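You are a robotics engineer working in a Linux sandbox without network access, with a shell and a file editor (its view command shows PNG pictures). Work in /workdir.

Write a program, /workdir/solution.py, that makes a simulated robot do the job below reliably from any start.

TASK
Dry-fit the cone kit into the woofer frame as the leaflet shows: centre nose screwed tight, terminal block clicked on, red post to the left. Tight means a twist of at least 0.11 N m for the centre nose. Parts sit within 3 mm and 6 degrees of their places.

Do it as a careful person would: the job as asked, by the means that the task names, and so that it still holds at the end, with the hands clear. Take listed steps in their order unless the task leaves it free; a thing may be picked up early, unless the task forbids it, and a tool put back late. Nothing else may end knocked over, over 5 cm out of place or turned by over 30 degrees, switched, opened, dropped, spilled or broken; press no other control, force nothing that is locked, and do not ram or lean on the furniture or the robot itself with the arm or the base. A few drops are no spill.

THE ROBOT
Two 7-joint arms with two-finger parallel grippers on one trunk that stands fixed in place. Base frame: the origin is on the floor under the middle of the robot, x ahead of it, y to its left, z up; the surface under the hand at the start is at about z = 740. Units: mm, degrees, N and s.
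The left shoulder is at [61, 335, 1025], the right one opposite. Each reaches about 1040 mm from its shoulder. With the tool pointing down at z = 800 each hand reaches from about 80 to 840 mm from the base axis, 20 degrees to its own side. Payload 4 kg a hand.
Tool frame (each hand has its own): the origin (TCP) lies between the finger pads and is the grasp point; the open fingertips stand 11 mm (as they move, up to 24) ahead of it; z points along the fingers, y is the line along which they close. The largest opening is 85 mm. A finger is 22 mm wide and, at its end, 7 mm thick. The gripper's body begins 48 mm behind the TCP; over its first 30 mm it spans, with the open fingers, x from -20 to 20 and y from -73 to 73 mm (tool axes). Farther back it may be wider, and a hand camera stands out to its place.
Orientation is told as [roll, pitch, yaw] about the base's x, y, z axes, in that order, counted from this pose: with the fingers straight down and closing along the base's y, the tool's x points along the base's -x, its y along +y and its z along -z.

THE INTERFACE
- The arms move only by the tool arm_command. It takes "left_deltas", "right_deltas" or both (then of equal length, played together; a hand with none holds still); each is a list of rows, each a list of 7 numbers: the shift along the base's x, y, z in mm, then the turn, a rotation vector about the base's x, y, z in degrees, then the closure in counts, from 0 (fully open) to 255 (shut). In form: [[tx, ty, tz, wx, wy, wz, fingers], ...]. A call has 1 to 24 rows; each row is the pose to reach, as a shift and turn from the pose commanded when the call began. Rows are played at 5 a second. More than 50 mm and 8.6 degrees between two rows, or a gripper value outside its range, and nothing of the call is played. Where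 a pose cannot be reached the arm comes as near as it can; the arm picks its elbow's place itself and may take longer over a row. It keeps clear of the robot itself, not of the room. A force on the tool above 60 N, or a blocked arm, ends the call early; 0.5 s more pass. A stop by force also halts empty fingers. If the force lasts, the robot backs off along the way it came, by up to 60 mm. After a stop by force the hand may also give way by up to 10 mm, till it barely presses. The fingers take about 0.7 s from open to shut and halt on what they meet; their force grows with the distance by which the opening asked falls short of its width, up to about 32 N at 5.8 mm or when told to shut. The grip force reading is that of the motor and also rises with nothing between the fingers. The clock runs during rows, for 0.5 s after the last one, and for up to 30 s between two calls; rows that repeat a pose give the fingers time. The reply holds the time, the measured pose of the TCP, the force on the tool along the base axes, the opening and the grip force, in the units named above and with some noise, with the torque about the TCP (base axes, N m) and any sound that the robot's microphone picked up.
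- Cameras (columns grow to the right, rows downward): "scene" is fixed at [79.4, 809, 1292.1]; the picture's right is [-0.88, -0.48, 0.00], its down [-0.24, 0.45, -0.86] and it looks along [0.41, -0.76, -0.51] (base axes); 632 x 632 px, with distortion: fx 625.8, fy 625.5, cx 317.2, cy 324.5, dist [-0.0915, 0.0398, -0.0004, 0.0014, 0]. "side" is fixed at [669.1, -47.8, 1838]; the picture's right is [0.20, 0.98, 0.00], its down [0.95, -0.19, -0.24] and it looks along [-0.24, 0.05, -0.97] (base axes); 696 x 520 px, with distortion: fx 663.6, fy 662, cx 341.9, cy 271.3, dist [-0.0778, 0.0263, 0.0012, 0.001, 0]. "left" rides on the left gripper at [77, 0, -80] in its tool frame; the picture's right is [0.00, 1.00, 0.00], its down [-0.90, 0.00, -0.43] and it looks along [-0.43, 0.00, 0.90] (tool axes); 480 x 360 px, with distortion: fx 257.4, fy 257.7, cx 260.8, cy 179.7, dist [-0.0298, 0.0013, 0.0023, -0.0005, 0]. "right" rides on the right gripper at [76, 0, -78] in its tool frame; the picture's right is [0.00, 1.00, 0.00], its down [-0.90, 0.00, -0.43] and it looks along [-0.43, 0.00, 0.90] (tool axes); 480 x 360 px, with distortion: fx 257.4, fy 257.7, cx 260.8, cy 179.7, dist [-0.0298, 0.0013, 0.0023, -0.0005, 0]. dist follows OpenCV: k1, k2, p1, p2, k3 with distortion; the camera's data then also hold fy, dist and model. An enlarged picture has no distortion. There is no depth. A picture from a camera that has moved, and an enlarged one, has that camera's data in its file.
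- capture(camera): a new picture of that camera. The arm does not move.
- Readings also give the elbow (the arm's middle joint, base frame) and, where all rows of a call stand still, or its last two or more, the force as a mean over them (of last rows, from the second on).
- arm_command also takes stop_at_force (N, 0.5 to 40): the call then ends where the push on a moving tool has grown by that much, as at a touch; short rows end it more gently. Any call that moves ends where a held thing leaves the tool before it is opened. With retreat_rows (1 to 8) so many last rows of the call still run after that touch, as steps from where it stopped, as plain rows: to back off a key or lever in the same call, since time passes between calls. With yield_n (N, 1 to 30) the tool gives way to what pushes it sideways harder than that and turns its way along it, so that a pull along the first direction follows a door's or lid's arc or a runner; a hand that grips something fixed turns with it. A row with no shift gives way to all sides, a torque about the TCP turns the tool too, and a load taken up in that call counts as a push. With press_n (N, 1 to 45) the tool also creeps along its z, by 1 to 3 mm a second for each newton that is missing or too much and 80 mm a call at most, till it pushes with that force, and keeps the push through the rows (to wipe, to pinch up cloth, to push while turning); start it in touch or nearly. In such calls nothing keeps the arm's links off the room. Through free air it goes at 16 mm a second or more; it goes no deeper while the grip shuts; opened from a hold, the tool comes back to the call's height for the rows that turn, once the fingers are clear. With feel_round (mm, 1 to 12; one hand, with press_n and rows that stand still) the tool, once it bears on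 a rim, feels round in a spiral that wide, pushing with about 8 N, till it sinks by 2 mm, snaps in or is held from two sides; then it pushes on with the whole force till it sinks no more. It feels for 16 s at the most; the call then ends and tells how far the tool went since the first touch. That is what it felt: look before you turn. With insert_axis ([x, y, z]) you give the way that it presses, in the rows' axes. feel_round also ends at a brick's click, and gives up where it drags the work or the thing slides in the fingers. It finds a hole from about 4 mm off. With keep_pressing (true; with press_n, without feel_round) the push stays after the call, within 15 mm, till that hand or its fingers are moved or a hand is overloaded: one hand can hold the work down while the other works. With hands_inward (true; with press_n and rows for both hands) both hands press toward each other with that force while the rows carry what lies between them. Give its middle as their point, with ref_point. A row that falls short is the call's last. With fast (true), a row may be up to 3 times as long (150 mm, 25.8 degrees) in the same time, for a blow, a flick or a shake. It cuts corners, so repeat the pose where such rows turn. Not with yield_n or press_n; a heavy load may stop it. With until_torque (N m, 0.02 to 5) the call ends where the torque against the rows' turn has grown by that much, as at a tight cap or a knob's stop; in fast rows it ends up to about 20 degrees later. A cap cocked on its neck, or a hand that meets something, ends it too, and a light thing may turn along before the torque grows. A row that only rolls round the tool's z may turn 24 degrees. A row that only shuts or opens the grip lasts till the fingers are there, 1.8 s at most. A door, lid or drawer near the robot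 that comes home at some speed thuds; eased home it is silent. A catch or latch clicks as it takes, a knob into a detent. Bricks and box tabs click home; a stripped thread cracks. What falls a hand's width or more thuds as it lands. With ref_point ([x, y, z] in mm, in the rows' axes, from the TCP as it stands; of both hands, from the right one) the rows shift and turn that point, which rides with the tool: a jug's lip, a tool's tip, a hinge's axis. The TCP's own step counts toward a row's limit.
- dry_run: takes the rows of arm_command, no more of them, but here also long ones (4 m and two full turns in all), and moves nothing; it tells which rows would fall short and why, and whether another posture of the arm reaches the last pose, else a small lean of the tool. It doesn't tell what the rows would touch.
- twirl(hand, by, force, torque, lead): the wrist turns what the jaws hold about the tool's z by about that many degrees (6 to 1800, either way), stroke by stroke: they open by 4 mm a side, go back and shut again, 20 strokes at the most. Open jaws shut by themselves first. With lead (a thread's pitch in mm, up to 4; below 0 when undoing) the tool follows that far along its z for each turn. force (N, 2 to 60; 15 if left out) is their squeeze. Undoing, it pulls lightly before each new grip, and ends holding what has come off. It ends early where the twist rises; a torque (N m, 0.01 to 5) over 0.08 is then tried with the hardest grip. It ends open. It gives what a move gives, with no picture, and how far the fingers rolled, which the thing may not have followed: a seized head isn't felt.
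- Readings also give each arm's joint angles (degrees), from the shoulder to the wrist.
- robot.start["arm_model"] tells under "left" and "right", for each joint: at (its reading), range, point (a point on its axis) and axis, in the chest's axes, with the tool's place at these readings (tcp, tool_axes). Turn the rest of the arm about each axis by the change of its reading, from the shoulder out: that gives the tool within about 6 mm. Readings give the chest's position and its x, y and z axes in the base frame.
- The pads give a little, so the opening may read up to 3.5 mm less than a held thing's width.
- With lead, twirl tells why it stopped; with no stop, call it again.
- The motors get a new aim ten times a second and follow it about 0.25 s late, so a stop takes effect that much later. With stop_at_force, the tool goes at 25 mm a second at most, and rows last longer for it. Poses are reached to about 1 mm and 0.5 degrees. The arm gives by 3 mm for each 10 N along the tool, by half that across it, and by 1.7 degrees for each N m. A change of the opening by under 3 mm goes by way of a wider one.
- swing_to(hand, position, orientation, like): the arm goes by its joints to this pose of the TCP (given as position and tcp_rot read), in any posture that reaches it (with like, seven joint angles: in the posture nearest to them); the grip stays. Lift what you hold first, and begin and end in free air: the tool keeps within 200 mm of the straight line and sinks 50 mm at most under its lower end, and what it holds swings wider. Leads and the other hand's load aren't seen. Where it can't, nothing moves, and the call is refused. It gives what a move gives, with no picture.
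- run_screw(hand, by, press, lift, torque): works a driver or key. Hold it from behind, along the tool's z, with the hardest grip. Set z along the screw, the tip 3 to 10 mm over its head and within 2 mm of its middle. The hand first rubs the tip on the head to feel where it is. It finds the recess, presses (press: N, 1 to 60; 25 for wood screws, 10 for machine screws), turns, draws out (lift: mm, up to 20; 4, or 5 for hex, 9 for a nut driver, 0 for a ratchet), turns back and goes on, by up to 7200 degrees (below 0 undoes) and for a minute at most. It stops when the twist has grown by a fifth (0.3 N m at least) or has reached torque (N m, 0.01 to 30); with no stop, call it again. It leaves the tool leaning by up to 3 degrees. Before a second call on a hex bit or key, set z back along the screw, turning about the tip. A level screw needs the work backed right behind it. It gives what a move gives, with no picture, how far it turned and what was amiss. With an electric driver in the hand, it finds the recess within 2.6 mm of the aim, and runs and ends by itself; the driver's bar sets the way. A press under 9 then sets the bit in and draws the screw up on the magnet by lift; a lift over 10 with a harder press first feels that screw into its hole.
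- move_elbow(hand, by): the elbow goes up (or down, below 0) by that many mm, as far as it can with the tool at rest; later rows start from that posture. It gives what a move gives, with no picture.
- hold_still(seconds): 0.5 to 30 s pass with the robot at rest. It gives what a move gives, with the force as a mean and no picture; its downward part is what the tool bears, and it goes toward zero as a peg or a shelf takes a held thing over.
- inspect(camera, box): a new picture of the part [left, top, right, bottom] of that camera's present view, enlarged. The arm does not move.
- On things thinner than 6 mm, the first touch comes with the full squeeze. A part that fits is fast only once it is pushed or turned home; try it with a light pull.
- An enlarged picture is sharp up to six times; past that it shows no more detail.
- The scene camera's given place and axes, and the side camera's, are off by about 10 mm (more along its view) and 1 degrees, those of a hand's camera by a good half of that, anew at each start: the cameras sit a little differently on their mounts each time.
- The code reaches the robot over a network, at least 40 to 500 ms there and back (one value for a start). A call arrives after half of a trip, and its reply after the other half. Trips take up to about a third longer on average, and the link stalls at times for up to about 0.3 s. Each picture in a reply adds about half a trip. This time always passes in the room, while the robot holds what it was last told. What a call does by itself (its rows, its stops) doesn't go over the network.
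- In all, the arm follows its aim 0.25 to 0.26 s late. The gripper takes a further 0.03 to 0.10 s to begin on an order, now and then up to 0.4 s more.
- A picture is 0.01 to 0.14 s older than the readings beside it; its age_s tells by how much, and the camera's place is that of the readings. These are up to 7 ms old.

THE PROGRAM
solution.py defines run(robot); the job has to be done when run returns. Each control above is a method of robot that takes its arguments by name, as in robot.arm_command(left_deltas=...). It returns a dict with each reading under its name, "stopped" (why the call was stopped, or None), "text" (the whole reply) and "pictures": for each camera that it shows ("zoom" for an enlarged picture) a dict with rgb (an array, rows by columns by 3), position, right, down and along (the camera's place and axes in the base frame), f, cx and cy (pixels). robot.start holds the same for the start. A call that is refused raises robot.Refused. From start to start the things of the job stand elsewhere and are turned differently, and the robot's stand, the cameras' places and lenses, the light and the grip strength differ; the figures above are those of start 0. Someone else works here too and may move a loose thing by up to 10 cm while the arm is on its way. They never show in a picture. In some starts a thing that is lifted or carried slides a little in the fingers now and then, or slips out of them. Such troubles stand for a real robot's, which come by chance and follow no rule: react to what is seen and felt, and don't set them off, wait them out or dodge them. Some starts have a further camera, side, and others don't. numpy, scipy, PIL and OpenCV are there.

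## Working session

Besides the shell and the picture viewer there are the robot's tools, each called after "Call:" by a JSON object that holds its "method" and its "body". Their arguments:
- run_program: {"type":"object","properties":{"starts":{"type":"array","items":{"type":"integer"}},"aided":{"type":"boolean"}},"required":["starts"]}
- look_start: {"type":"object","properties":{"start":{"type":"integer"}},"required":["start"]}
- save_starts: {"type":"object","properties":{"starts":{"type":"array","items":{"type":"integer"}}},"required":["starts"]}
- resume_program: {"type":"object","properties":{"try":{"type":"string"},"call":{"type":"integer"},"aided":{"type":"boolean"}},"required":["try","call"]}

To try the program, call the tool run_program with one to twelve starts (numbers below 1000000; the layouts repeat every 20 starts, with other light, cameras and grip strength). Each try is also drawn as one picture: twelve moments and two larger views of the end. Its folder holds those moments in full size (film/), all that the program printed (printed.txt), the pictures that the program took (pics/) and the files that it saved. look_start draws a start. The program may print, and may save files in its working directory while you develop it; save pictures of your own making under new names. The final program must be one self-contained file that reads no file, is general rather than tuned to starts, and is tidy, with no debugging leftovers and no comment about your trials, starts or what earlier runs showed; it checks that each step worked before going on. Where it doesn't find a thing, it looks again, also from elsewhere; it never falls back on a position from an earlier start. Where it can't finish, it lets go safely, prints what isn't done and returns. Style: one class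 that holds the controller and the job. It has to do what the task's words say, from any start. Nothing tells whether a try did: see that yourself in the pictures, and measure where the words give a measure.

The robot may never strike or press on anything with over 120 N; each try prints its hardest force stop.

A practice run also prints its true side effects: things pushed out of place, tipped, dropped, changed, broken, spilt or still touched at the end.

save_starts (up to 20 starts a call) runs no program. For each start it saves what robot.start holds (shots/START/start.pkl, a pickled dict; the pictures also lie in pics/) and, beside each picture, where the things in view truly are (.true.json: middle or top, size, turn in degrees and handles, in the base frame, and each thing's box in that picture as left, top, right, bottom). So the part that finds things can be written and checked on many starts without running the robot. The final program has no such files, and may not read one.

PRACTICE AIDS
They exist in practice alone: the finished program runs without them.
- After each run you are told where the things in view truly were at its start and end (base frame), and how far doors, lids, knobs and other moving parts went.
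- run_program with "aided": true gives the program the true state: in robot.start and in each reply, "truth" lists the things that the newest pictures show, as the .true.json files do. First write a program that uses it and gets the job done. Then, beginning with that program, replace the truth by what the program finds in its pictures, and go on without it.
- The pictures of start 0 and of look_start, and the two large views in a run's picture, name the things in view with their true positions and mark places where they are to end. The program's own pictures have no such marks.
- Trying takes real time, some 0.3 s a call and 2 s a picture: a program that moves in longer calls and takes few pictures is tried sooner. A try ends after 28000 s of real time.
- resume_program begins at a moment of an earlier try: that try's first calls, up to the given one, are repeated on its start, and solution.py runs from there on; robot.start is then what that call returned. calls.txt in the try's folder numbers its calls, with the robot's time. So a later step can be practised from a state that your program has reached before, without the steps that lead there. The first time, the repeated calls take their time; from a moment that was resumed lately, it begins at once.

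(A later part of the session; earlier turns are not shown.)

Call:
{"method": "run_program", "body": {"starts": [4,6,8,9,10,11,12,13], "aided": true}}

```text
start 4: the program ran to its end; ended at 264 s after 179 calls; force stops 0; side effects: none; picture: runs/016_start4/film.png
truly, at the start (base frame, mm): voice coil middle [379.0, 235.0, 769.0], turned 60.0 degrees; spider ring middle [277.0, 303.0, 746.0], turned -95.0 degrees; woofer cone middle [515.0, 346.0, 755.0], turned -94.0 degrees; treble cone middle [562.0, 4.0, 750.0], turned -35.0 degrees; gasket arc middle [300.0, -147.0, 745.0], turned 76.0 degrees; gasket arc middle [381.0, -444.0, 745.0], turned -157.0 degrees; gasket arc middle [406.0, -340.0, 745.0], turned 86.0 degrees; gasket arc middle [394.0, -197.0, 745.0], turned -35.0 degrees; centre nose middle [544.0, -210.0, 760.0], turned -97.0 degrees; terminal block middle [591.0, -265.0, 750.0], turned -97.0 degrees; woofer frame middle [416.0, 10.0, 782.0], turned -90.0 degrees; leaflet middle [730.0, -62.0, 873.0], turned -89.0 degrees
truly, at the end (base frame, mm): voice coil middle [430.0, 10.0, 781.0], turned 60.0 degrees; spider ring middle [430.0, 11.0, 782.0], turned -94.0 degrees; woofer cone middle [429.0, 10.0, 803.0], turned -93.0 degrees; treble cone middle [430.0, 10.0, 814.0], turned -35.0 degrees; gasket arc middle [300.0, -147.0, 745.0], turned 76.0 degrees; gasket arc middle [430.0, -50.0, 820.0], turned -180.0 degrees; gasket arc middle [495.0, -379.0, 745.0], turned 78.0 degrees; gasket arc middle [394.0, -197.0, 745.0], turned -35.0 degrees; centre nose middle [544.0, -210.0, 760.0], turned -97.0 degrees; terminal block middle [591.0, -265.0, 750.0], turned -97.0 degrees; round grille middle [410.0, 570.0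, 744.0], turned -90.0 degrees; bezel ring middle [310.0, 570.0, 755.0], turned -90.0 degrees; torn driver middle [510.0, 570.0, 754.0], turned -90.0 degrees; woofer frame middle [416.0, 10.0, 782.0], turned -90.0 degrees; leaflet middle [730.0, -62.0, 873.0], turned -89.0 degrees
3 -0.2 -2.2  0.9 -0.2] #48
   frame q0.92 [ 0.1 -0.1] 0.0 yaw -180 #49
PECK (2, 0) [1.7, -0.3, 0.1, 74.5] [-0.5, -0.2, 1.3] [0.0, 0.0, 0.01] 235.1
   hand 13.3 q0.86 [0.  0.2 0. ] free q0.96 [ 0.3  0.5 -0.4 -1.7  1.3 -0. ] #50
   frame q0.94 [-0.1 -0.1] -0.0 yaw -180 #51
PECK (-3, 0) [-3.7, 0.1, 0.1, 77.5] [0.7, 0.0, 0.0] [0.0, 0.01, 0.02] 239.8
   hand 13.3 q0.90 [ 0.5 -0.1  0. ] free q0.98 [ 0.9  0.1 -0.7 -1.3  1.3  0.1] #52
   frame q0.93 [-0. -0.] -0.0 yaw -180 #53
PECK (-4, 0) [-4.7, 0.2, 0.1, 77.5] [-0.3, 0.3, 0.7] [-0.02, 0.01, 0.01] 245.3
   hand 13.3 q0.88 [-0.5 -0.  -0.1] free q0.98 [-0.1  0.2 -0.8 -1.8  0.8  0.1] #54
   frame q0.97 [ 0.  -0.1] 0.0 yaw -180 #55
PECK (0, 0) [-0.5, -0.1, 0.0, 74.6] [-0.6, 0.0, -0.4] [-0.01, 0.0, 0.0] 251.6
   level q0.84 [-0.9  0. ] -0.4   check q0.90 [-0.2 -0.2 -1.1] tilt 3.2 yaw -0.5 frame q1.00 [ 0.3 -0.5] 0.0 #56
   =>  256.5 [('gasket', 430, -50, 820, -180, 0)] [-438.  148.]
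gasket arc right t 262.3 yaw -94 room 92 look q0.00 [0. 0.] #57
............................................................................................................................................................................................................................................................................................................................................................................................................................................................................................................................................................................................................................................................................................................................................................................................................................................................................................................................................................................................................................................................................................................................................................................................................................................................................................................................................................................................................................................................................................................................................................

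start 6: the program ran to its end; ended at 294 s after 203 calls; force stops 0; side effects: none; picture: runs/016_start6/film.png
truly, at the start (base frame, mm): voice coil middle [361.0, 161.0, 769.0], turned -124.0 degrees; spider ring middle [267.0, 259.0, 746.0], turned 145.0 degrees; woofer cone middle [479.0, 317.0, 755.0], turned -149.0 degrees; treble cone middle [496.0, -221.0, 750.0], turned -135.0 degrees; gasket arc middle [309.0, -172.0, 745.0], turned 67.0 degrees; gasket arc middle [236.0, -103.0, 745.0], turned -86.0 degrees; gasket arc middle [444.0, -121.0, 745.0], turned -26.0 degrees; gasket arc middle [328.0, -296.0, 745.0], turned -111.0 degrees; centre nose middle [563.0, -269.0, 760.0], turned 155.0 degrees; terminal block middle [614.0, -260.0, 750.0], turned 38.0 degrees; woofer frame middle [416.0, 10.0, 782.0], turned -90.0 degrees
truly, at the end (base frame, mm): voice coil middle [429.0, 10.0, 781.0], turned -126.0 degrees; spider ring middle [429.0, 11.0, 782.0], turned 145.0 degrees; woofer cone middle [428.0, 10.0, 803.0], turned -148.0 degrees; treble cone middle [428.0, 11.0, 814.0], turned -132.0 degrees; gasket arc middle [309.0, -172.0, 745.0], turned 67.0 degrees; gasket arc middle [236.0, -103.0, 745.0], turned -86.0 degrees; gasket arc middle [444.0, -121.0, 745.0], turned -26.0 degrees; gasket arc middle [492.0, 10.0, 820.0], turned -90.0 degrees; centre nose middle [563.0, -269.0, 760.0], turned 155.0 degrees; terminal block middle [614.0, -260.0, 750.0], turned 38.0 degrees; woofer frame middle [416.0, 10.0, 782.0], turned -90.0 degrees; round grille middle [410.0, 570.0, 744.0], turned -90.0 degrees; bezel ring middle [310.0, 570.0, 755.0], turned -90.0 degrees; torn driver middle [510.0, 570.0, 754.0], turned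 -90.0 degrees; leaflet middle [759.0, 39.0, 873.0], turned -86.0 degrees
 (2, 0) [2.1, 0.6, 0.1, 74.7] [-0.9, -0.5, 0.4] [0.0, 0.05, 0.0] 261.9
   hand 13.1 q0.84 [ 0.1 -0.  -0.1] free q0.93 [ 0.5  0.3 -1.  -1.5  1.2  0. ] #50
   frame q0.85 [0.3 0. ] 0.0 yaw -90 #51
PECK (-3, 0) [-3.1, 0.2, 0.1, 75.0] [-0.6, -0.3, 0.2] [0.03, 0.0, 0.02] 267.3
   hand 13.1 q0.89 [-0.1  0.1  0. ] free q0.96 [ 0.2  0.5 -0.5 -2.7  0.9 -0.2] #52
   frame q0.94 [-0.1  0. ] 0.1 yaw -90 #53
PECK (-4, 0) [-3.9, -0.1, -0.0, 75.4] [0.2, -0.5, 0.3] [0.0, -0.02, -0.03] 272.5
   hand 13.1 q0.93 [ 0.3  0.1 -0.1] free q0.98 [ 0.7  0.3 -0.8 -1.8  1.1 -0. ] #54
   frame q0.91 [0.1 0.3] -0.0 yaw -90 #55
PECK (0, 0) [1.6, 0.3, 0.1, 74.8] [0.2, 0.2, 0.2] [0.01, 0.01, 0.01] 279.9
   level q0.80 [ 0.8 -0.7] -0.9   check q0.99 [ 1.2 -0.8 -0.2] tilt 3.6 yaw -0.4 frame q0.86 [0.7 0.5] -0.0 #56
   =>  284.6 [('gasket', 492, 10, 820, -90, 0)] [-412.  154.]
gasket arc right t 289.6 yaw -26 room 0 look q0.92 [ 1.  -0.3] #57
   blocked [ 448.9 -115.8  770.3  -26.5    0.3    0.3] [ 448.1 -113.9  769.1]
...............................................................................................................................................................................................................................................................................................................................................................................................................................................................................................................................................................................................................................................................................................................................................................................................................................................................................................................................................................................................................................................................................................................................................................................................................................................................................................................................................................................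.............................................................................................................................................................................

start 8: the program ran to its end; ended at 343 s after 232 calls; force stops 0; side effects: none; picture: runs/016_start8/film.png
truly, at the start (base frame, mm): voice coil middle [549.0, 216.0, 769.0], turned -137.0 degrees; spider ring middle [311.0, 337.0, 746.0], turned 2.0 degrees; woofer cone middle [475.0, 370.0, 755.0], turned -158.0 degrees; treble cone middle [577.0, -20.0, 750.0], turned 116.0 degrees; gasket arc middle [277.0, 121.0, 745.0], turned -107.0 degrees; gasket arc middle [413.0, -399.0, 745.0], turned -79.0 degrees; gasket arc middle [471.0, -85.0, 745.0], turned 160.0 degrees; gasket arc middle [314.0, -120.0, 745.0], turned 70.0 degrees; centre nose middle [527.0, -217.0, 760.0], turned -19.0 degrees; terminal block middle [393.0, -238.0, 750.0], turned 86.0 degrees; woofer frame middle [416.0, 60.0, 782.0], turned -90.0 degrees; leaflet middle [759.0, 13.0, 873.0], turned -93.0 degrees; torn driver middle [510.0, 620.0, 754.0], turned -90.0 degrees; round grille middle [410.0, 620.0, 744.0], turned -90.0 degrees; bezel ring middle [310.0, 620.0, 755.0], turned -90.0 degrees
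truly, at the end (base frame, mm): voice coil middle [430.0, 60.0, 781.0], turned -136.0 degrees; spider ring middle [430.0, 60.0, 782.0], turned 2.0 degrees; woofer cone middle [429.0, 61.0, 803.0], turned -159.0 degrees; treble cone middle [429.0, 60.0, 814.0], turned 117.0 degrees; gasket arc middle [277.0, 121.0, 745.0], turned -107.0 degrees; gasket arc middle [491.0, 59.0, 820.0], turned -90.0 degrees; gasket arc middle [429.0, -2.0, 820.0], turned 180.0 degrees; gasket arc middle [314.0, -120.0, 745.0], turned 70.0 degrees; centre nose middle [527.0, -217.0, 760.0], turned -19.0 degrees; terminal block middle [393.0, -238.0, 750.0], turned 86.0 degrees; woofer frame middle [416.0, 60.0, 782.0], turned -90.0 degrees; round grille middle [410.0, 620.0, 744.0], turned -90.0 degrees; bezel ring middle [310.0, 620.0, 755.0], turned -90.0 degrees; torn driver middle [510.0, 620.0, 754.0], turned -90.0 degrees; leaflet middle [759.0, 13.0, 873.0], turned -93.0 degrees; driver middle [390.0, 720.0, 754.0], turned -90.0 degrees
.96 [ 0.6  0.7 -0.7 -2.3  1.5 -0.1] #67
   frame q0.89 [ 0.3 -0.1] -0.0 yaw -90 #68
PECK (-0.5, -2.5) [0.0, -2.8, -0.1, 78.5] [0.2, 0.3, -0.2] [0.01, -0.02, 0.01] 320.4
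   hand 13.1 q0.73 [-0.1 -0.1 -0.1] free q0.93 [ 0.3  0.5  0.1 -3.2  1.9 -0.3] #69
   frame q0.88 [-0.3  0. ] 0.0 yaw -90 #70
PECK (-0.5, 3.5) [-0.3, 3.5, -0.1, 78.5] [-0.3, 0.5, 0.7] [-0.01, -0.01, -0.03] 325.5
   hand 13.1 q0.73 [-0.3  0.  -0.3] free q0.91 [ 0.2  0.7 -0.4 -3.3  0.9 -0.8] #71
   frame q0.86 [0.1 0. ] 0.0 yaw -90 #72
PECK (-0.5, -3.5) [-0.5, -2.9, 0.2, 74.9] [0.8, 0.8, 0.4] [0.04, -0.03, -0.01] 331.3
   hand 13.1 q0.72 [-0.  -0.1  0.1] free q0.98 [ 0.4  0.7  0.2 -4.1  1.6 -0.5] #73
   frame q0.86 [-0.2 -0.4] 0.0 yaw -90 #74
PECK (0, 0) [0.1, -0.4, 0.1, 74.8] [0.0, 0.0, 0.0] [0.0, -0.03, 0.0] 337.4
   level q0.77 [ 0.1 -1.5] -0.6   check q0.94 [ 0.7 -1.5 -0. ] tilt 4.0 yaw -0.4 frame q0.89 [0.5 1. ] -0.1 #75
   =>  342.4 [('gasket', 491, 59, 820, -90, 0), ('gasket', 429, -2, 820, 180, 0)] [-363.  150.]
............................................................................................................................................................................................................................................................................................................................................................................................................................................................................................................................................................................................................................................................................................................................................................................................................................................................................................................................................................................................................................................................................................................................................................................................................................................................................................................................................................................................................................................................................................................................................................

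start 9: the program crashed; ended at 191 s after 90 calls; force stops 0; side effects: none; picture: runs/016_start9/film.png
truly, at the start (base frame, mm): voice coil middle [315.0, 287.0, 769.0], turned -98.0 degrees; spider ring middle [376.0, 404.0, 746.0], turned -37.0 degrees; woofer cone middle [488.0, 245.0, 755.0], turned 105.0 degrees; treble cone middle [617.0, -57.0, 750.0], turned 106.0 degrees; gasket arc middle [445.0, -251.0, 745.0], turned 10.0 degrees; gasket arc middle [325.0, -266.0, 745.0], turned -27.0 degrees; gasket arc middle [515.0, -84.0, 745.0], turned 46.0 degrees; gasket arc middle [564.0, -213.0, 745.0], turned 106.0 degrees; centre nose middle [710.0, -152.0, 760.0], turned 85.0 degrees; terminal block middle [681.0, -204.0, 750.0], turned -64.0 degrees; woofer frame middle [466.0, 60.0, 782.0], turned -90.0 degrees; leaflet middle [790.0, 109.0, 873.0], turned -97.0 degrees
truly, at the end (base frame, mm): voice coil middle [282.0, 304.0, 753.0], turned -135.0 degrees; spider ring middle [376.0, 404.0, 746.0], turned -37.0 degrees; woofer cone middle [488.0, 245.0, 755.0], turned 105.0 degrees; treble cone middle [617.0, -57.0, 750.0], turned 106.0 degrees; gasket arc middle [445.0, -251.0, 745.0], turned 10.0 degrees; gasket arc middle [325.0, -266.0, 745.0], turned -27.0 degrees; gasket arc middle [515.0, -84.0, 745.0], turned 46.0 degrees; gasket arc middle [564.0, -213.0, 745.0], turned 106.0 degrees; centre nose middle [710.0, -152.0, 760.0], turned 85.0 degrees; terminal block middle [681.0, -204.0, 750.0], turned -64.0 degrees; woofer frame middle [466.0, 60.0, 782.0], turned -90.0 degrees; bezel ring middle [360.0, 620.0, 755.0], turned -90.0 degrees; round grille middle [460.0, 620.0, 744.0], turned -90.0 degrees; leaflet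 middle [790.0, 109.0, 873.0], turned -97.0 degrees
MOUNT right [-1.374, 1.531, -9.799, -0.442, -0.397, -0.313] FRAME [480.18, 59.28, 740.0] -0.01 0.266 [0.89, 0.6, 0.89, 0.74, 0.87]
BALANCE right [1.584, 1.513, 1.417]
MOUNT left [-0.676, 2.139, 5.4, -0.021, -0.403, -0.16] FRAME [479.94, 61.59, 740.0] 0.15 0.244 [0.79, 0.78, 0.92, 0.76, 0.77]
BALANCE left [1.796, 1.684, 1.523]
LOOSE 86.9 [('woofer', 488, 246, 1.0), ('treble', 617, -55, 1.0), ('gasket', 555, -216, 1.0), ('gasket', 509, -79, 1.0), ('gasket', 328, -260, 0.98), ('voice ', 314, 288, 0.97), ('gasket', 443, -242, 0.97), ('termin', 681, -204, 0.92), ('spider', 376, 405, 0.83), ('centre', 709, -151, 0.65)] [695. 119.]
voice coil left t 98.2 yaw 120 room 78 look q0.68 [-0.1 -0.1] #18
   hand 25.1 q0.62 [-0.4 -0.7  0. ] free q0.86 [-1.1 -0.8  0.7  0.4 -0.4 -0. ] #19
   STOP left 109.9 [429.4 130.8 913.3 119.5  -0.3   0.2] ["left joints allow a turn about the tool's z of: [210.0, -270.0]", 'heard: thud', 'stopped in row 8 (left hand): the held thing left the tool; the commanded pose is now the measured one']
   => LOST 112.5 [('voice ', 282, 304, 753, -135, 90)] [-433.  143.]
   OFF left 115.7 [-1.   3.  -0.5  0.2  0.2 -0.1]
   search voice coil 0 []
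   search voice coil 1 []
   search voice coil 2 []
   search voice coil 3 []
Traceback (most recent call last):
  File "solution.py", line 1142, in run
    j.fit_part(name)
    ~~~~~~~~~~^^^^^^
  File "solution.py", line 1086, in fit_part
    self.search(name, near)
    ~~~~~~~~~~~^^^^^^^^^^^^
  File "solution.py", line 893, in search
    raise RuntimeError(f"the {name} was not found")
RuntimeError: the voice coil was not found

start 10: the program ran to its end; ended at 370 s after 273 calls; force stops 0; side effects: none; picture: runs/016_start10/film.png
truly, at the start (base frame, mm): voice coil middle [499.0, 69.0, 769.0], turned -2.0 degrees; spider ring middle [406.0, 268.0, 746.0], turned 9.0 degrees; woofer cone middle [541.0, 257.0, 755.0], turned 0.0 degrees; treble cone middle [634.0, -258.0, 750.0], turned 60.0 degrees; gasket arc middle [359.0, -267.0, 745.0], turned -73.0 degrees; gasket arc middle [595.0, -431.0, 745.0], turned -91.0 degrees; gasket arc middle [451.0, -238.0, 745.0], turned -51.0 degrees; gasket arc middle [428.0, -458.0, 745.0], turned 139.0 degrees; centre nose middle [611.0, -186.0, 760.0], turned 4.0 degrees; terminal block middle [533.0, -323.0, 750.0], turned -103.0 degrees; woofer frame middle [467.0, -40.0, 782.0], turned -90.0 degrees; leaflet middle [799.0, 92.0, 873.0], turned -92.0 degrees; torn driver middle [560.0, 520.0, 754.0], turned -90.0 degrees; round grille middle [460.0, 520.0, 744.0], turned -90.0 degrees
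truly, at the end (base frame, mm): voice coil middle [479.0, -40.0, 781.0], turned 1.0 degrees; spider ring middle [480.0, -39.0, 782.0], turned 9.0 degrees; woofer cone middle [480.0, -39.0, 803.0], turned 2.0 degrees; treble cone middle [479.0, -39.0, 814.0], turned 56.0 degrees; gasket arc middle [359.0, -267.0, 745.0], turned -73.0 degrees; gasket arc middle [541.0, -41.0, 820.0], turned -90.0 degrees; gasket arc middle [451.0, -238.0, 745.0], turned -51.0 degrees; gasket arc middle [480.0, -101.0, 820.0], turned -179.0 degrees; centre nose middle [611.0, -186.0, 760.0], turned 4.0 degrees; terminal block middle [533.0, -323.0, 750.0], turned -103.0 degrees; woofer frame middle [467.0, -40.0, 782.0], turned -90.0 degrees; bezel ring middle [360.0, 520.0, 755.0], turned -90.0 degrees; round grille middle [460.0, 520.0, 744.0], turned -90.0 degrees; torn driver middle [560.0, 520.0, 754.0], turned -90.0 degrees; leaflet middle [799.0, 92.0, 873.0], turned -92.0 degrees
e q0.89 [ 0.6 -0.3 -2.   1.2  1.5  0.8] #70
   frame q0.92 [-0.  -0.3] 0.1 yaw -91 #71
PECK (-0.5, -2.5) [-0.6, -1.9, 0.2, 74.6] [0.6, 1.0, 1.1] [0.02, -0.03, 0.05] 348.2
   hand 13.1 q0.85 [ 0.2  0.2 -0.3] free q0.91 [ 0.5  0.3 -0.4 -0.6  0.9 -0.1] #72
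   frame q0.89 [0.2 0.2] -0.1 yaw -91 #73
PECK (-0.5, 3.5) [0.1, 3.8, 0.1, 78.3] [-0.1, 0.7, 0.6] [0.03, -0.01, -0.03] 355.1
   hand 13.1 q0.85 [-0.  -0.   0.1] free q0.88 [ 0.6  0.1 -0.8  0.3  1.5  0.4] #74
   frame q0.89 [-0.1 -0. ] 0.1 yaw -92 #75
PECK (-0.5, -3.5) [-0.6, -4.3, -0.1, 77.7] [0.3, 0.0, 0.3] [-0.02, 0.0, 0.0] 360.0
   hand 13.1 q0.88 [-0.   0.1 -0.2] free q0.89 [ 0.5 -0.  -1.   1.3  0.9  0.4] #76
   frame q0.93 [0. 0.] -0.0 yaw -91 #77
PECK (0, 0) [0.4, -0.5, 0.1, 74.8] [0.3, 0.1, 0.9] [0.01, 0.01, -0.01] 365.5
   level q0.80 [-0.1 -1.3] -0.7   check q0.91 [ 0.6 -2.3 -2.5] tilt 0.9 yaw -1.2 frame q0.87 [0.5 0.9] 0.2 #78
   =>  370.1 [('gasket', 541, -41, 820, -90, 0), ('gasket', 480, -101, 820, -179, 0)] [-536.  143.]
............................................................................................................................................................................................................................................................................................................................................................................................................................................................................................................................................................................................................................................................................................................................................................................................................................................................................................................................................................................................................................................................................................................................................................................................................................................................................................................................................................................................................................................................................................................................................................

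start 11: the program ran to its end; ended at 430 s after 242 calls; force stops 0; side effects: none; picture: runs/016_start11/film.png
truly, at the start (base frame, mm): voice coil middle [412.0, 182.0, 769.0], turned -105.0 degrees; spider ring middle [339.0, 481.0, 746.0], turned 157.0 degrees; woofer cone middle [542.0, 311.0, 755.0], turned 62.0 degrees; treble cone middle [598.0, -122.0, 750.0], turned 82.0 degrees; gasket arc middle [312.0, 226.0, 745.0], turned 113.0 degrees; gasket arc middle [304.0, -159.0, 745.0], turned -89.0 degrees; gasket arc middle [477.0, -245.0, 745.0], turned -52.0 degrees; gasket arc middle [454.0, -135.0, 745.0], turned 144.0 degrees; centre nose middle [527.0, -54.0, 760.0], turned -27.0 degrees; terminal block middle [552.0, -188.0, 750.0], turned 23.0 degrees; woofer frame middle [466.0, 60.0, 782.0], turned -90.0 degrees; torn driver middle [560.0, 620.0, 754.0], turned -90.0 degrees; round grille middle [460.0, 620.0, 744.0], turned -90.0 degrees; leaflet middle [795.0, 120.0, 873.0], turned -93.0 degrees; bezel ring middle [360.0, 620.0, 755.0], turned -90.0 degrees
truly, at the end (base frame, mm): voice coil middle [479.0, 61.0, 781.0], turned -104.0 degrees; spider ring middle [480.0, 60.0, 782.0], turned 157.0 degrees; woofer cone middle [479.0, 61.0, 803.0], turned 62.0 degrees; treble cone middle [478.0, 60.0, 814.0], turned 83.0 degrees; gasket arc middle [312.0, 226.0, 745.0], turned 113.0 degrees; gasket arc middle [304.0, -159.0, 745.0], turned -89.0 degrees; gasket arc middle [541.0, 61.0, 820.0], turned -91.0 degrees; gasket arc middle [481.0, 1.0, 820.0], turned -179.0 degrees; centre nose middle [527.0, -54.0, 760.0], turned -27.0 degrees; terminal block middle [552.0, -188.0, 750.0], turned 23.0 degrees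; woofer frame middle [467.0, 60.0, 782.0], turned -90.0 degrees; leaflet middle [795.0, 120.0, 873.0], turned -93.0 degrees; bezel ring middle [360.0, 620.0, 755.0], turned -90.0 degrees; round grille middle [460.0, 620.0, 744.0], turned -90.0 degrees; torn driver middle [560.0, 620.0, 754.0], turned -90.0 degrees; driver middle [440.0, 720.0, 754.0], turned -90.0 degrees
1 -0.  -0. ] free q0.94 [ 0.1 -0.1 -0.7  1.4  0.  -0.1] #67
   frame q0.96 [0.1 0.1] -0.0 yaw 1 #68
PECK (-0.5, -2.5) [0.1, -2.3, 0.1, 74.9] [0.5, -0.2, 0.0] [0.01, 0.0, 0.02] 402.9
   hand 13.2 q0.83 [ 0.3 -0.2  0.1] free q0.96 [ 0.7 -0.3 -1.5  1.3  0.1 -0.4] #69
   frame q0.92 [-0.1  0.1] 0.0 yaw 1 #70
PECK (-0.5, 3.5) [-0.8, 4.0, -0.0, 77.7] [-0.3, 0.7, 0.6] [0.01, 0.03, 0.02] 409.8
   hand 13.2 q0.81 [-0.3  0.2 -0.1] free q0.89 [ 0.2  0.1 -1.4  0.9  0.2 -0.6] #71
   frame q0.96 [0. 0.] 0.0 yaw 1 #72
PECK (-0.5, -3.5) [-0.9, -3.3, 0.0, 74.9] [0.2, 0.6, 0.4] [0.0, 0.02, -0.05] 417.2
   hand 13.2 q0.77 [0.4 0.3 0.1] free q0.87 [ 0.9  0.2 -1.5  1.   0.2 -0.5] #73
   frame q0.94 [0.  0.1] -0.1 yaw 1 #74
PECK (0, 0) [-0.4, 0.6, 0.0, 77.4] [-0.3, -0.1, 0.7] [-0.02, -0.01, 0.01] 424.1
   level q0.81 [-1.7  1.2] 0.9   check q0.85 [-0.9  1.6 -1.5] tilt 2.9 yaw 1.1 frame q0.90 [-0.1 -1.4] 0.0 #75
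   =>  429.3 [('gasket', 541, 61, 820, -91, 0), ('gasket', 481, 1, 820, -179, 0)] [-347.  157.]
............................................................................................................................................................................................................................................................................................................................................................................................................................................................................................................................................................................................................................................................................................................................................................................................................................................................................................................................................................................................................................................................................................................................................................................................................................................................................................................................................................................................................................................................................................................................................................

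start 12: the program ran to its end; ended at 313 s after 233 calls; force stops 0; side effects: none; picture: runs/016_start12/film.png
truly, at the start (base frame, mm): voice coil middle [577.0, 84.0, 769.0], turned 122.0 degrees; spider ring middle [287.0, 215.0, 746.0], turned -3.0 degrees; woofer cone middle [550.0, 320.0, 755.0], turned 27.0 degrees; treble cone middle [482.0, -185.0, 750.0], turned -121.0 degrees; gasket arc middle [562.0, -163.0, 745.0], turned 78.0 degrees; gasket arc middle [534.0, -356.0, 745.0], turned 95.0 degrees; gasket arc middle [385.0, -270.0, 745.0], turned -154.0 degrees; gasket arc middle [277.0, -295.0, 745.0], turned -104.0 degrees; centre nose middle [512.0, -262.0, 760.0], turned -141.0 degrees; terminal block middle [645.0, -294.0, 750.0], turned -162.0 degrees; woofer frame middle [417.0, -40.0, 782.0], turned -90.0 degrees; leaflet middle [734.0, -23.0, 873.0], turned -90.0 degrees
truly, at the end (base frame, mm): voice coil middle [431.0, -40.0, 781.0], turned 123.0 degrees; spider ring middle [431.0, -40.0, 782.0], turned -3.0 degrees; woofer cone middle [432.0, -41.0, 803.0], turned 26.0 degrees; treble cone middle [431.0, -40.0, 814.0], turned -122.0 degrees; gasket arc middle [430.0, 22.0, 820.0], turned 0.0 degrees; gasket arc middle [368.0, -40.0, 820.0], turned 89.0 degrees; gasket arc middle [385.0, -270.0, 745.0], turned -154.0 degrees; gasket arc middle [277.0, -295.0, 745.0], turned -104.0 degrees; centre nose middle [512.0, -262.0, 760.0], turned -141.0 degrees; terminal block middle [645.0, -294.0, 750.0], turned -162.0 degrees; woofer frame middle [417.0, -40.0, 782.0], turned -90.0 degrees; round grille middle [410.0, 520.0, 744.0], turned -90.0 degrees; bezel ring middle [310.0, 520.0, 755.0], turned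 -90.0 degrees; torn driver middle [510.0, 520.0, 754.0], turned -90.0 degrees; leaflet middle [734.0, -23.0, 873.0], turned -90.0 degrees
-0.1 -1.2  0.5  0.5 -0.3] #67
   frame q0.68 [-0.1  0.4] -0.0 yaw -180 #68
PECK (-0.5, -2.5) [-0.3, -2.7, 0.2, 75.3] [0.1, -0.2, 0.3] [-0.01, -0.02, -0.01] 292.3
   hand 13.5 q0.87 [-0.1  0.1  0.2] free q0.92 [ 0.5  0.1 -1.7  0.5  0.8 -0.4] #69
   frame q0.75 [ 0.  -0.5] 0.0 yaw -179 #70
PECK (-0.5, 3.5) [-0.7, 3.1, 0.0, 77.1] [-0.5, -0.2, 0.3] [-0.03, 0.03, -0.01] 299.0
   hand 13.5 q0.98 [ 0.   0.1 -0.2] free q0.98 [ 0.5  0.1 -1.5 -0.   0.3 -0.6] #71
   frame q0.81 [ 0.  -0.2] 0.0 yaw -179 #72
PECK (-0.5, -3.5) [-0.3, -3.3, -0.3, 79.0] [-1.0, 0.0, -0.7] [-0.01, 0.02, -0.01] 303.3
   hand 13.5 q0.96 [-0.1  0.1 -0.2] free q0.96 [ 0.2  0.1 -1.3  0.2 -0.  -0.4] #73
   frame q0.81 [-0.2  0.3] 0.0 yaw -180 #74
PECK (0, 0) [0.5, -0.4, -0.1, 75.1] [-0.1, -0.6, -0.3] [0.0, -0.03, -0.01] 308.4
   level q0.61 [0.7 0.9] -1.2   check q0.74 [ 0.8  1.3 -2.2] tilt 5.1 yaw 0.3 frame q0.99 [0.4 1.7] 0.2 #75
   =>  313.2 [('gasket', 430, 22, 820, 0, 0), ('gasket', 368, -40, 820, 89, 0)] [-469.  148.]
..............................................................................................................................................................................................................................................................................................................................................................................................................................................................................................................................................................................................................................................................................................................................................................................................................................................................................................................................................................................................................................................................................................................................................................................................................................................................................................................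..............................................................................................................................................................................................................................................

start 13: the program ran to its end; ended at 377 s after 245 calls; force stops 0; side effects: none; picture: runs/016_start13/film.png
truly, at the start (base frame, mm): voice coil middle [456.0, 306.0, 769.0], turned 67.0 degrees; spider ring middle [432.0, 398.0, 746.0], turned 28.0 degrees; woofer cone middle [593.0, 213.0, 755.0], turned -154.0 degrees; treble cone middle [585.0, -122.0, 750.0], turned -177.0 degrees; gasket arc middle [623.0, -265.0, 745.0], turned 95.0 degrees; gasket arc middle [398.0, -398.0, 745.0], turned 9.0 degrees; gasket arc middle [363.0, -273.0, 745.0], turned 83.0 degrees; gasket arc middle [793.0, -289.0, 745.0], turned 164.0 degrees; centre nose middle [541.0, -177.0, 760.0], turned -85.0 degrees; terminal block middle [670.0, -388.0, 750.0], turned 78.0 degrees; woofer frame middle [516.0, 10.0, 782.0], turned -90.0 degrees; round grille middle [510.0, 570.0, 744.0], turned -90.0 degrees; bezel ring middle [410.0, 570.0, 755.0], turned -90.0 degrees
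truly, at the end (base frame, mm): voice coil middle [530.0, 11.0, 781.0], turned 63.0 degrees; spider ring middle [530.0, 11.0, 782.0], turned 29.0 degrees; woofer cone middle [531.0, 10.0, 803.0], turned -154.0 degrees; treble cone middle [530.0, 11.0, 814.0], turned -178.0 degrees; gasket arc middle [623.0, -265.0, 745.0], turned 95.0 degrees; gasket arc middle [528.0, 72.0, 820.0], turned 1.0 degrees; gasket arc middle [469.0, 11.0, 820.0], turned 90.0 degrees; gasket arc middle [793.0, -289.0, 745.0], turned 164.0 degrees; centre nose middle [541.0, -177.0, 760.0], turned -85.0 degrees; terminal block middle [670.0, -388.0, 750.0], turned 78.0 degrees; woofer frame middle [516.0, 10.0, 782.0], turned -90.0 degrees; bezel ring middle [410.0, 570.0, 755.0], turned -90.0 degrees; round grille middle [510.0, 570.0, 744.0], turned -90.0 degrees; leaflet middle [844.0, 4.0, 873.0], turned -96.0 degrees; torn driver middle [610.0, 570.0, 754.0], turned -90.0 degrees; driver middle [490.0, 670.0, 754.0], turned -90.0 degrees
 0.3 -0.1 -0.9  2.2  0.6  0.3] #67
   frame q0.71 [-0.   0.2] -0.0 yaw -90 #68
PECK (-0.5, -2.5) [-0.5, -2.6, -0.2, 78.0] [-0.5, 0.3, 0.0] [-0.02, -0.02, 0.03] 350.9
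   hand 13.2 q0.96 [ 0.5 -0.1 -0.3] free q0.98 [ 0.9 -0.5 -0.8  1.8  0.8 -0.2] #69
   frame q0.72 [-0. -0.] 0.1 yaw -89 #70
PECK (-0.5, 3.5) [0.2, 3.6, 0.1, 77.8] [0.6, -0.1, -0.3] [-0.02, -0.04, -0.02] 356.5
   hand 13.2 q0.89 [-0.3 -0.2 -0.1] free q0.93 [ 0.2 -0.6 -1.   1.3  0.6  0.1] #71
   frame q0.68 [ 0.2 -0. ] 0.0 yaw -89 #72
PECK (-0.5, -3.5) [-0.3, -3.4, 0.1, 78.1] [-0.3, 0.0, 0.1] [-0.02, -0.01, -0.01] 362.2
   hand 13.2 q0.96 [-0.   0.   0.1] free q0.93 [ 0.3 -0.3 -0.6  1.2  0.6  0.2] #73
   frame q0.65 [-0.4 -0. ] -0.0 yaw -89 #74
PECK (0, 0) [0.4, -1.0, -0.4, 74.6] [0.0, 0.0, -1.0] [-0.01, -0.01, 0.01] 370.9
   level q0.80 [-0.4 -0.5] 0.1   check q0.85 [ 0.4  0.1 -1.7] tilt 2.1 yaw 0.4 frame q0.90 [-1.8  0.5] 0.4 #75
   =>  376.2 [('gasket', 528, 72, 820, 1, 0), ('gasket', 469, 11, 820, 90, 0)] [-473.  157.]
............................................................................................................................................................................................................................................................................................................................................................................................................................................................................................................................................................................................................................................................................................................................................................................................................................................................................................................................................................................................................................................................................................................................................................................................................................................................................................................................................................................................................................................................................................................................................................
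```

```bash
cd /workdir && for s in 4 6 8 10 11 12 13; do echo "== $s: $(grep -h 'PECK\|SLOT' runs/016_start$s/printed.txt | sed -E 's/PECK \([^)]*\) \[([^,]*), ([^,]*), [^,]*, ([^]]*)\].*/(\1 \2: \3)/' | tr '\n' ' ')"; done; for s in 4 6 8 10 11 12 13; do echo "== $s"; sed -n '1,/SLOT/p' runs/016_start$s/printed.txt | grep  "probe\|lower\|level\|OFF\|STOP\|blocked\|search\|pushed\| t " | cut -c1-130; done
```

```text
== 4: SLOT -90 (-0.1 -0.5: 74.8) (-1.5 0.2: 74.5) (0.4 0.4: 74.6) (-2.8 0.3: 77.8) (1.7 -0.3: 74.5) (-3.7 0.1: 77.5) (-4.7 0.2: 77.5) (-0.5 -0.1: 74.6) 
== 6: SLOT 0 (-0.0 0.1: 75.2) (-1.3 1.0: 75.0) (1.6 1.3: 75.3) (-1.9 0.1: 75.1) (2.1 0.6: 74.7) (-3.1 0.2: 75.0) (-3.9 -0.1: 75.4) (1.6 0.3: 74.8) 
== 8: SLOT -90 (0.1 -0.0: 74.6) (-1.2 0.3: 74.8) (1.6 0.4: 74.7) (-1.3 0.3: 74.6) (2.4 -0.2: 78.4) (-2.8 0.0: 74.7) (-3.2 0.7: 77.9) (0.7 -0.4: 74.6) SLOT 0 (0.1 -0.3: 74.9) (-0.2 1.4: 75.0) (0.0 -2.0: 78.1) (-0.9 2.3: 75.0) (0.0 -2.8: 78.5) (-0.3 3.5: 78.5) (-0.5 -2.9: 74.9) (0.1 -0.4: 74.8) 
== 10: SLOT -90 (-0.9 -0.7: 75.4) (-1.7 0.6: 77.6) (0.4 0.7: 75.2) (-2.5 1.0: 77.4) (1.6 0.2: 75.4) (-3.0 -0.3: 75.6) (-3.3 -0.8: 75.3) (0.1 -0.4: 75.4) SLOT 0 (-0.5 -1.4: 74.8) (-0.9 1.3: 74.7) (-0.3 -2.0: 74.8) (0.0 2.9: 74.7) (-0.6 -1.9: 74.6) (0.1 3.8: 78.3) (-0.6 -4.3: 77.7) (0.4 -0.5: 74.8) 
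== 11: SLOT 0 (0.2 0.1: 78.3) (-0.8 0.3: 74.6) (1.2 -0.1: 74.7) (-1.5 0.2: 74.8) (2.3 0.1: 78.2) (-2.8 -0.0: 74.9) (-3.0 0.2: 74.7) (0.2 -0.2: 74.9) SLOT -90 (0.1 0.4: 74.7) (-0.5 1.8: 78.0) (-0.4 -0.8: 75.0) (-0.2 3.0: 77.5) (0.1 -2.3: 74.9) (-0.8 4.0: 77.7) (-0.9 -3.3: 74.9) (-0.4 0.6: 77.4) 
== 12: SLOT 180 (0.3 0.0: 75.0) (-1.6 0.5: 75.0) (0.6 0.6: 74.9) (-1.8 0.2: 74.9) (2.3 0.3: 78.5) (-2.9 -0.2: 74.8) (-3.7 -0.3: 75.0) (0.4 -0.0: 75.0) SLOT 90 (-0.1 -0.5: 75.1) (0.3 1.4: 75.2) (-0.4 -1.8: 74.9) (-0.7 2.6: 77.7) (-0.3 -2.7: 75.3) (-0.7 3.1: 77.1) (-0.3 -3.3: 79.0) (0.5 -0.4: 75.1) 
== 13: SLOT 90 (-1.3 -0.9: 74.8) (-1.2 -0.3: 74.7) (1.2 0.1: 78.3) (-2.1 -0.6: 74.8) (1.8 -0.9: 78.2) (-3.7 -0.3: 77.5) (-4.0 -0.3: 77.6) (-0.2 0.6: 74.7) SLOT 180 (-0.6 -0.1: 74.9) (-0.8 1.3: 74.5) (-0.4 -2.1: 74.8) (-0.9 1.5: 74.5) (-0.5 -2.6: 78.0) (0.2 3.6: 77.8) (-0.3 -3.4: 78.1) (0.4 -1.0: 74.6) 
== 4
voice coil left t 80.1 yaw 120 room 76 look q0.65 [-0.1 -1.3] #18
   probe [0. 0.] [0.4, 0.0, -0.2, 62.8] 26.4 
   lower [-0.0, 0.2, 0.3, 11.8] 26.4 
   level q0.48 [0.1 0.9] -0.0   check q0.49 [0.1 0.3 3. ] tilt 0.9 yaw 0.0 frame q0.89 [-0.1  0.7] 0.2 #22
spider ring right t 114.8 yaw -90 room 121 look q0.91 [-0.2 -1.8] #23
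   probe [0. 0.] [0.8, 0.5, 0.1, 62.5] 32.1 
   lower [-0.5, 0.8, 0.1, 36.0] 32.1 
   level q0.69 [-0.2  0.5] -0.0   check q0.75 [-0.4 -0.1 -2.1] tilt 1.4 yaw 0.0 frame q0.92 [-0.2 -0.1] -0.0 #27
woofer cone left t 145.8 yaw 90 room 172 look q1.00 [-0.4 -0.7] #28
   probe [0. 0.] [0.3, 0.0, 0.0, 63.4] 32.1 
   lower [-0.6, -0.2, 0.0, 48.3] 32.1 
   level q1.00 [-0.9  0. ] -0.0   check q1.00 [-0.8  0.1 -0.5] tilt 0.5 yaw 0.0 frame q0.88 [0.7 0.3] 0.1 #32
treble cone left t 173.3 yaw 165 room 30 look q0.92 [-0.1 -0.9] #33
   probe [0. 0.] [-0.1, -0.9, -0.1, 64.0] 51.7 
   lower [-0.1, -0.9, -0.1, 64.0] 51.7 
   level q0.82 [-0.  -0.5] -0.0   check q0.97 [ 0.7 -0.7  3. ] tilt 0.5 yaw -0.0 frame q0.99 [-0.3  0. ] 0.1 #37
gasket arc right t 199.9 yaw -157 room 43 look q0.90 [0.3 0.4] #38
== 6
voice coil left t 79.5 yaw 120 room 56 look q0.76 [ 0.2 -1.8] #18
   probe [0. 0.] [0.5, 0.2, 0.2, 62.7] 26.2 
   pushed
   lower [-0.4, 0.2, 0.1, 28.8] 20.5 
   level q0.53 [-1.5  0.2] 0.0   check q0.56 [-1.1 -0.8  7.1] tilt 1.9 yaw 0.0 frame q0.85 [0.1 0.5] 0.1 #22
   OFF right 118.1 [-3.  -1.  -0.3 -0.1  0.1  0. ]
spider ring right t 118.1 yaw -90 room 99 look q0.84 [-0.6 -1.9] #23
   probe [0. 0.] [-0.1, -0.0, 0.2, 70.0] 32.7 
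   probe [1.3 0. ] [2.5, -0.3, -0.2, 70.1] 32.7 
   probe [-0.6  1.1] [-0.2, 1.6, 0.3, 69.9] 32.7 
   probe [-0.7 -1.1] [-0.5, -1.7, 0.2, 63.6] 32.7 
   lower [0.6, 0.6, 0.3, 35.9] 32.7 
   OFF right 153.2 [ 3.2  0.3 -0.2  0.3  0.1  0. ]
   level q0.60 [0.9 0.8] 0.0   check q0.70 [ 0.9 -0.1 -2.9] tilt 1.9 yaw -0.0 frame q0.92 [-0.3  0.4] 0.1 #27
woofer cone left t 161.1 yaw 90 room 137 look q0.98 [-0.5 -1.2] #28
   probe [0. 0.] [-0.4, 0.0, -0.2, 70.2] 32.6 
   probe [1.3 0. ] [1.1, 0.6, 0.3, 62.2] 32.6 
   lower [0.7, 0.4, -0.2, 48.4] 32.6 
   level q1.00 [-0.   1.2] -0.0   check q1.00 [0.  1.1 0.2] tilt 0.3 yaw 0.0 frame q0.82 [ 1.2 -0.4] 0.1 #32
treble cone right t 196.2 yaw -90 room 30 look q0.93 [ 0.9 -0.7] #33
   probe [0. 0.] [-0.5, 0.4, -0.2, 64.8] 50.8 
   lower [0.4, 0.9, -0.2, 64.0] 50.8 
   level q1.00 [0.3 1. ] 0.0   check q1.00 [0.2 1.7 2.1] tilt 0.8 yaw 0.0 frame q0.90 [-0.1  0.3] 0.0 #37
gasket arc right t 225.3 yaw -111 room 58 look q0.97 [ 1.  -0.8] #38
== 8
voice coil left t 89.9 yaw 120 room 69 look q0.78 [-0.3 -0.7] #18
   probe [0. 0.] [0.2, 0.1, -0.1, 63.0] 26.0 
   lower [-0.0, 0.3, -0.1, 11.7] 25.6 
   level q0.54 [-0.3  0.5] 0.0   check q0.56 [0.2 0.2 1.9] tilt 0.2 yaw -0.0 frame q0.95 [-0.1  0.1] 0.1 #22
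spider ring left t 122.3 yaw 120 room 48 look q0.90 [-0.4 -0.3] #23
   probe [0. 0.] [0.6, 0.2, -0.2, 63.3] 32.6 
   lower [-0.5, 0.5, -0.2, 36.0] 32.6 
   level q0.55 [-0.2  0.2] 0.0   check q0.64 [-0.6  0.8 -3.3] tilt 2.7 yaw 0.0 frame q0.93 [-0.   0.1] 0.1 #27
woofer cone left t 153.0 yaw 120 room 159 look q0.98 [-0.4 -0.2] #28
   probe [0. 0.] [0.3, -0.1, -0.1, 63.2] 32.4 
   lower [0.5, 0.0, -0.1, 48.3] 32.4 
   level q1.00 [0.6 0.2] 0.0   check q1.00 [ 0.6  0.2 -0. ] tilt 0.4 yaw 0.0 frame q0.96 [-0.1  0.3] 0.1 #32
treble cone left t 183.7 yaw 120 room 46 look q1.00 [-0.1 -0.4] #33
   probe [0. 0.] [0.3, -0.9, -0.2, 64.3] 49.8 
   lower [0.3, -0.9, -0.2, 64.3] 49.8 
   level q0.98 [ 0.7 -0.9] 0.0   check q0.99 [ 0.9 -1.4  1.7] tilt 0.4 yaw 0.0 frame q0.89 [0.  0.5] 0.1 #37
gasket arc left t 209.1 yaw 160 room 23 look q0.94 [-0.3 -0.4] #38
== 10
voice coil left t 82.6 yaw 75 room 13 look q0.71 [-0.5  0.1] #18
   STOP left 90.7 [497.7  69.5 914.7  74.9   0.    0.1] ["left joints allow a turn about the tool's z of: [150.0, -300.0]", 'stopp
   search voice coil 0 [(array([497.,  70.]), 0.92)]
voice coil left t 98.8 yaw 75 room 13 look q0.72 [-0.4  0.2] #21
   probe [0. 0.] [-0.4, -0.3, 0.2, 64.0] 25.1 
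   lower [0.9, 0.1, 0.2, 12.3] 25.1 
   level q0.49 [1.  0.1] -0.0   check q0.57 [ 1.2 -1.1  5.6] tilt 1.1 yaw -0.0 frame q0.66 [0.2 0.2] 0.2 #25
spider ring left t 127.9 yaw 75 room 22 look q0.81 [-0.4  0.1] #26
   probe [0. 0.] [-0.7, -0.5, 0.1, 69.7] 32.1 
   probe [1.3 0. ] [2.1, -0.2, 0.1, 69.8] 32.1 
   probe [-0.6  1.1] [-0.8, 1.3, 0.1, 62.9] 32.1 
   lower [-0.1, 0.1, 0.1, 35.8] 32.1 
   level q0.62 [-0.1 -0.3] 0.0   check q0.68 [ 0.2  0.4 -2.5] tilt 2.3 yaw 0.0 frame q0.64 [ 0.2 -0.1] 0.2 #30
woofer cone left t 165.3 yaw 75 room 127 look q1.00 [-0.5  0.1] #31
   probe [0. 0.] [1.0, 0.3, 0.0, 62.2] 31.5 
   pushed
   lower [-0.6, 1.5, 0.0, 50.8] 31.5 
   level q0.49 [-1.2  0.6] -0.0   check q0.96 [-1.6  1.1  2.3] tilt 0.6 yaw 0.0 frame q0.58 [ 0.3 -0.1] 0.3 #35
treble cone right t 198.7 yaw -90 room 48 look q0.99 [ 1.  -1.1] #36
   probe [0. 0.] [-0.1, -0.9, 0.2, 69.3] 50.1 
   probe [1.3 0. ] [2.1, 0.2, -0.3, 69.9] 50.1 
   probe [-0.6  1.1] [-0.5, 1.3, 0.1, 69.4] 50.1 
   probe [-0.7 -1.1] [-0.4, -1.3, 0.1, 69.9] 50.1 
   probe [0.6 1.1] [0.8, 2.5, 0.1, 69.5] 50.1 
   probe [-1.3  0. ] [-1.4, -0.0, -0.0, 64.2] 50.1 
   lower [-1.4, -0.0, -0.0, 64.2] 50.1 
   level q0.98 [-1.6  0.1] 0.0   check q0.98 [-1.6  0.6  1.1] tilt 0.7 yaw -0.0 frame q0.89 [-0.2  0.4] 0.3 #40
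gasket arc right t 241.0 yaw -40 room 121 look q0.97 [ 0.6 -0.1] #41
== 11
voice coil left t 102.4 yaw 120 room 43 look q0.81 [-0.6 -1. ] #18
   probe [0. 0.] [0.5, 0.5, -0.2, 63.1] 26.3 
   lower [-0.4, -0.0, -0.2, 11.9] 26.3 
   level q0.53 [-0.5  0.3] 0.0   check q0.56 [-0.4 -0.4  3. ] tilt 0.7 yaw -0.0 frame q0.94 [0.1 0.3] 0.2 #22
spider ring left t 140.3 yaw 120 room 127 look q0.83 [-0.8 -0.4] #23
   probe [0. 0.] [-0.1, 0.2, -0.1, 62.4] 31.5 
   lower [0.3, -0.2, -0.1, 35.8] 31.5 
   level q0.56 [ 0.8 -0.5] 0.0   check q0.68 [ 0.4  0.3 -2.9] tilt 2.9 yaw 0.0 frame q0.98 [0.3 0.5] 0.2 #27
woofer cone left t 177.0 yaw 120 room 114 look q0.89 [-0.7 -0.9] #28
   probe [0. 0.] [0.8, -0.1, -0.2, 69.8] 33.1 
   probe [1.3 0. ] [2.0, -0.4, -0.2, 69.7] 33.1 
   probe [-0.6  1.1] [-0.3, 0.6, -0.2, 69.9] 33.1 
   probe [-0.7 -1.1] [-0.4, -1.7, -0.2, 69.1] 33.1 
   probe [0.6 1.1] [0.8, 0.9, 0.3, 70.0] 33.1 
   probe [-1.3  0. ] [-1.0, -0.6, 0.0, 69.7] 33.1 
   probe [ 0.6 -1.1] [0.5, -0.8, 0.0, 62.7] 33.1 
   lower [-0.1, -0.0, 0.0, 47.9] 33.1 
   level q1.00 [-0.   0.9] -0.0   check q1.00 [0.  0.8 0.4] tilt 0.4 yaw 0.0 frame q0.88 [0.1 0.1] 0.1 #32
treble cone right t 237.9 yaw -90 room 42 look q1.00 [0.9 0.5] #33
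   probe [0. 0.] [0.7, 0.8, 0.1, 64.2] 50.9 
   lower [-0.0, 0.3, 0.1, 64.1] 50.9 
   level q0.99 [-0.   0.4] 0.0   check q1.00 [-0.1  1.1  2.2] tilt 0.7 yaw 0.0 frame q0.99 [-0.2 -0.2] -0.0 #37
gasket arc right t 271.6 yaw -52 room 38 look q0.90 [0.7 1.4] #38
== 12
voice coil left t 79.7 yaw 120 room 49 look q0.81 [-0.6 -0.3] #18
   probe [0. 0.] [-0.3, 0.2, 0.3, 70.5] 25.4 
   probe [1.3 0. ] [0.1, 0.7, -0.2, 70.0] 25.4 
   probe [-0.6  1.1] [-0.5, 1.1, -0.2, 63.1] 25.4 
   lower [-0.5, 0.3, -0.2, 10.9] 25.4 
   level q0.49 [-0.4  0.8] -0.0   check q0.53 [-0.8  0.  -1.9] tilt 1.2 yaw 0.0 frame q0.67 [0.5 0.3] 0.1 #22
spider ring left t 114.4 yaw 120 room 116 look q0.85 [-0.5  0.3] #23
   probe [0. 0.] [-0.7, -0.2, -0.1, 62.3] 33.1 
   lower [0.8, -0.0, -0.1, 36.0] 33.1 
   level q0.56 [ 1.1 -0.6] -0.0   check q0.66 [ 0.4  0.3 -3.5] tilt 3.1 yaw 0.0 frame q0.67 [ 0.6 -0. ] 0.1 #27
woofer cone left t 143.2 yaw 120 room 104 look q0.98 [-0.5  0. ] #28
   probe [0. 0.] [0.4, -0.3, -0.1, 63.0] 32.6 
   lower [-0.1, -1.2, -0.1, 48.3] 32.6 
   level q1.00 [-0.1 -0.6] -0.0   check q1.00 [-0.1 -0.7  0.2] tilt 0.5 yaw 0.0 frame q0.68 [ 0.4 -0.4] -0.0 #32
treble cone right t 175.2 yaw -105 room 23 look q0.97 [ 0.8 -0.3] #33
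   probe [0. 0.] [0.4, -0.4, -0.0, 64.4] 51.2 
   lower [0.4, -0.4, -0.0, 64.4] 51.2 
   level q0.85 [ 0.3 -0.5] 0.0   check q1.00 [0.4 0.2 2.8] tilt 0.7 yaw 0.0 frame q0.97 [-0.   0.6] 0.1 #37
gasket arc right t 198.8 yaw -85 room 57 look q0.91 [ 0.8 -0.7] #38
== 13
voice coil left t 88.5 yaw 120 room 61 look q0.67 [-0.3 -0.4] #18
   probe [0. 0.] [0.3, -0.7, -0.2, 62.9] 26.4 
   lower [-0.7, -0.7, 0.2, 12.3] 26.4 
   level q0.53 [-1.3  0.5] -0.0   check q0.62 [-0.7 -1.   8.4] tilt 1.2 yaw 0.0 frame q0.72 [0.5 0.2] 0.2 #22
spider ring left t 122.6 yaw 120 room 109 look q0.92 [-0.8  0.4] #23
   probe [0. 0.] [0.6, 0.3, 0.1, 70.0] 32.6 
   probe [1.3 0. ] [1.9, 0.5, 0.1, 69.9] 32.6 
   probe [-0.6  1.1] [-0.5, 1.0, 0.1, 63.1] 32.6 
   lower [0.2, 0.5, 0.1, 35.9] 32.6 
   level q0.62 [ 0.4 -0.2] 0.0   check q0.69 [-0.2  0.7 -3.1] tilt 2.5 yaw 0.0 frame q0.73 [0.6 0.2] 0.3 #27
woofer cone left t 162.7 yaw 120 room 78 look q0.91 [-0.4  0. ] #28
   probe [0. 0.] [0.8, 0.2, 0.1, 63.4] 32.7 
   lower [-0.1, -0.5, 0.2, 48.5] 32.7 
   level q1.00 [ 0. -0.] 0.0   check q1.00 [ 0.2 -0.2  0.4] tilt 0.7 yaw 0.0 frame q0.65 [ 0.4 -0.3] 0.1 #32
   OFF right 199.0 [-1.1  3.6  2.8 -0.2 -0.1  0. ]
treble cone right t 199.0 yaw -90 room 20 look q1.00 [ 1.1 -1.7] #33
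   probe [0. 0.] [0.6, -0.7, -0.3, 64.2] 51.9 
   lower [0.6, -0.6, -0.3, 64.2] 51.9 
   level q1.00 [-0.  -0.4] 0.0   check q1.00 [-0.1  0.4  1.8] tilt 1.1 yaw 0.0 frame q0.87 [-0.1  0. ] 0.3 #37
gasket arc right t 230.0 yaw -171 room 46 look q0.94 [-0.1 -0.5] #38
```

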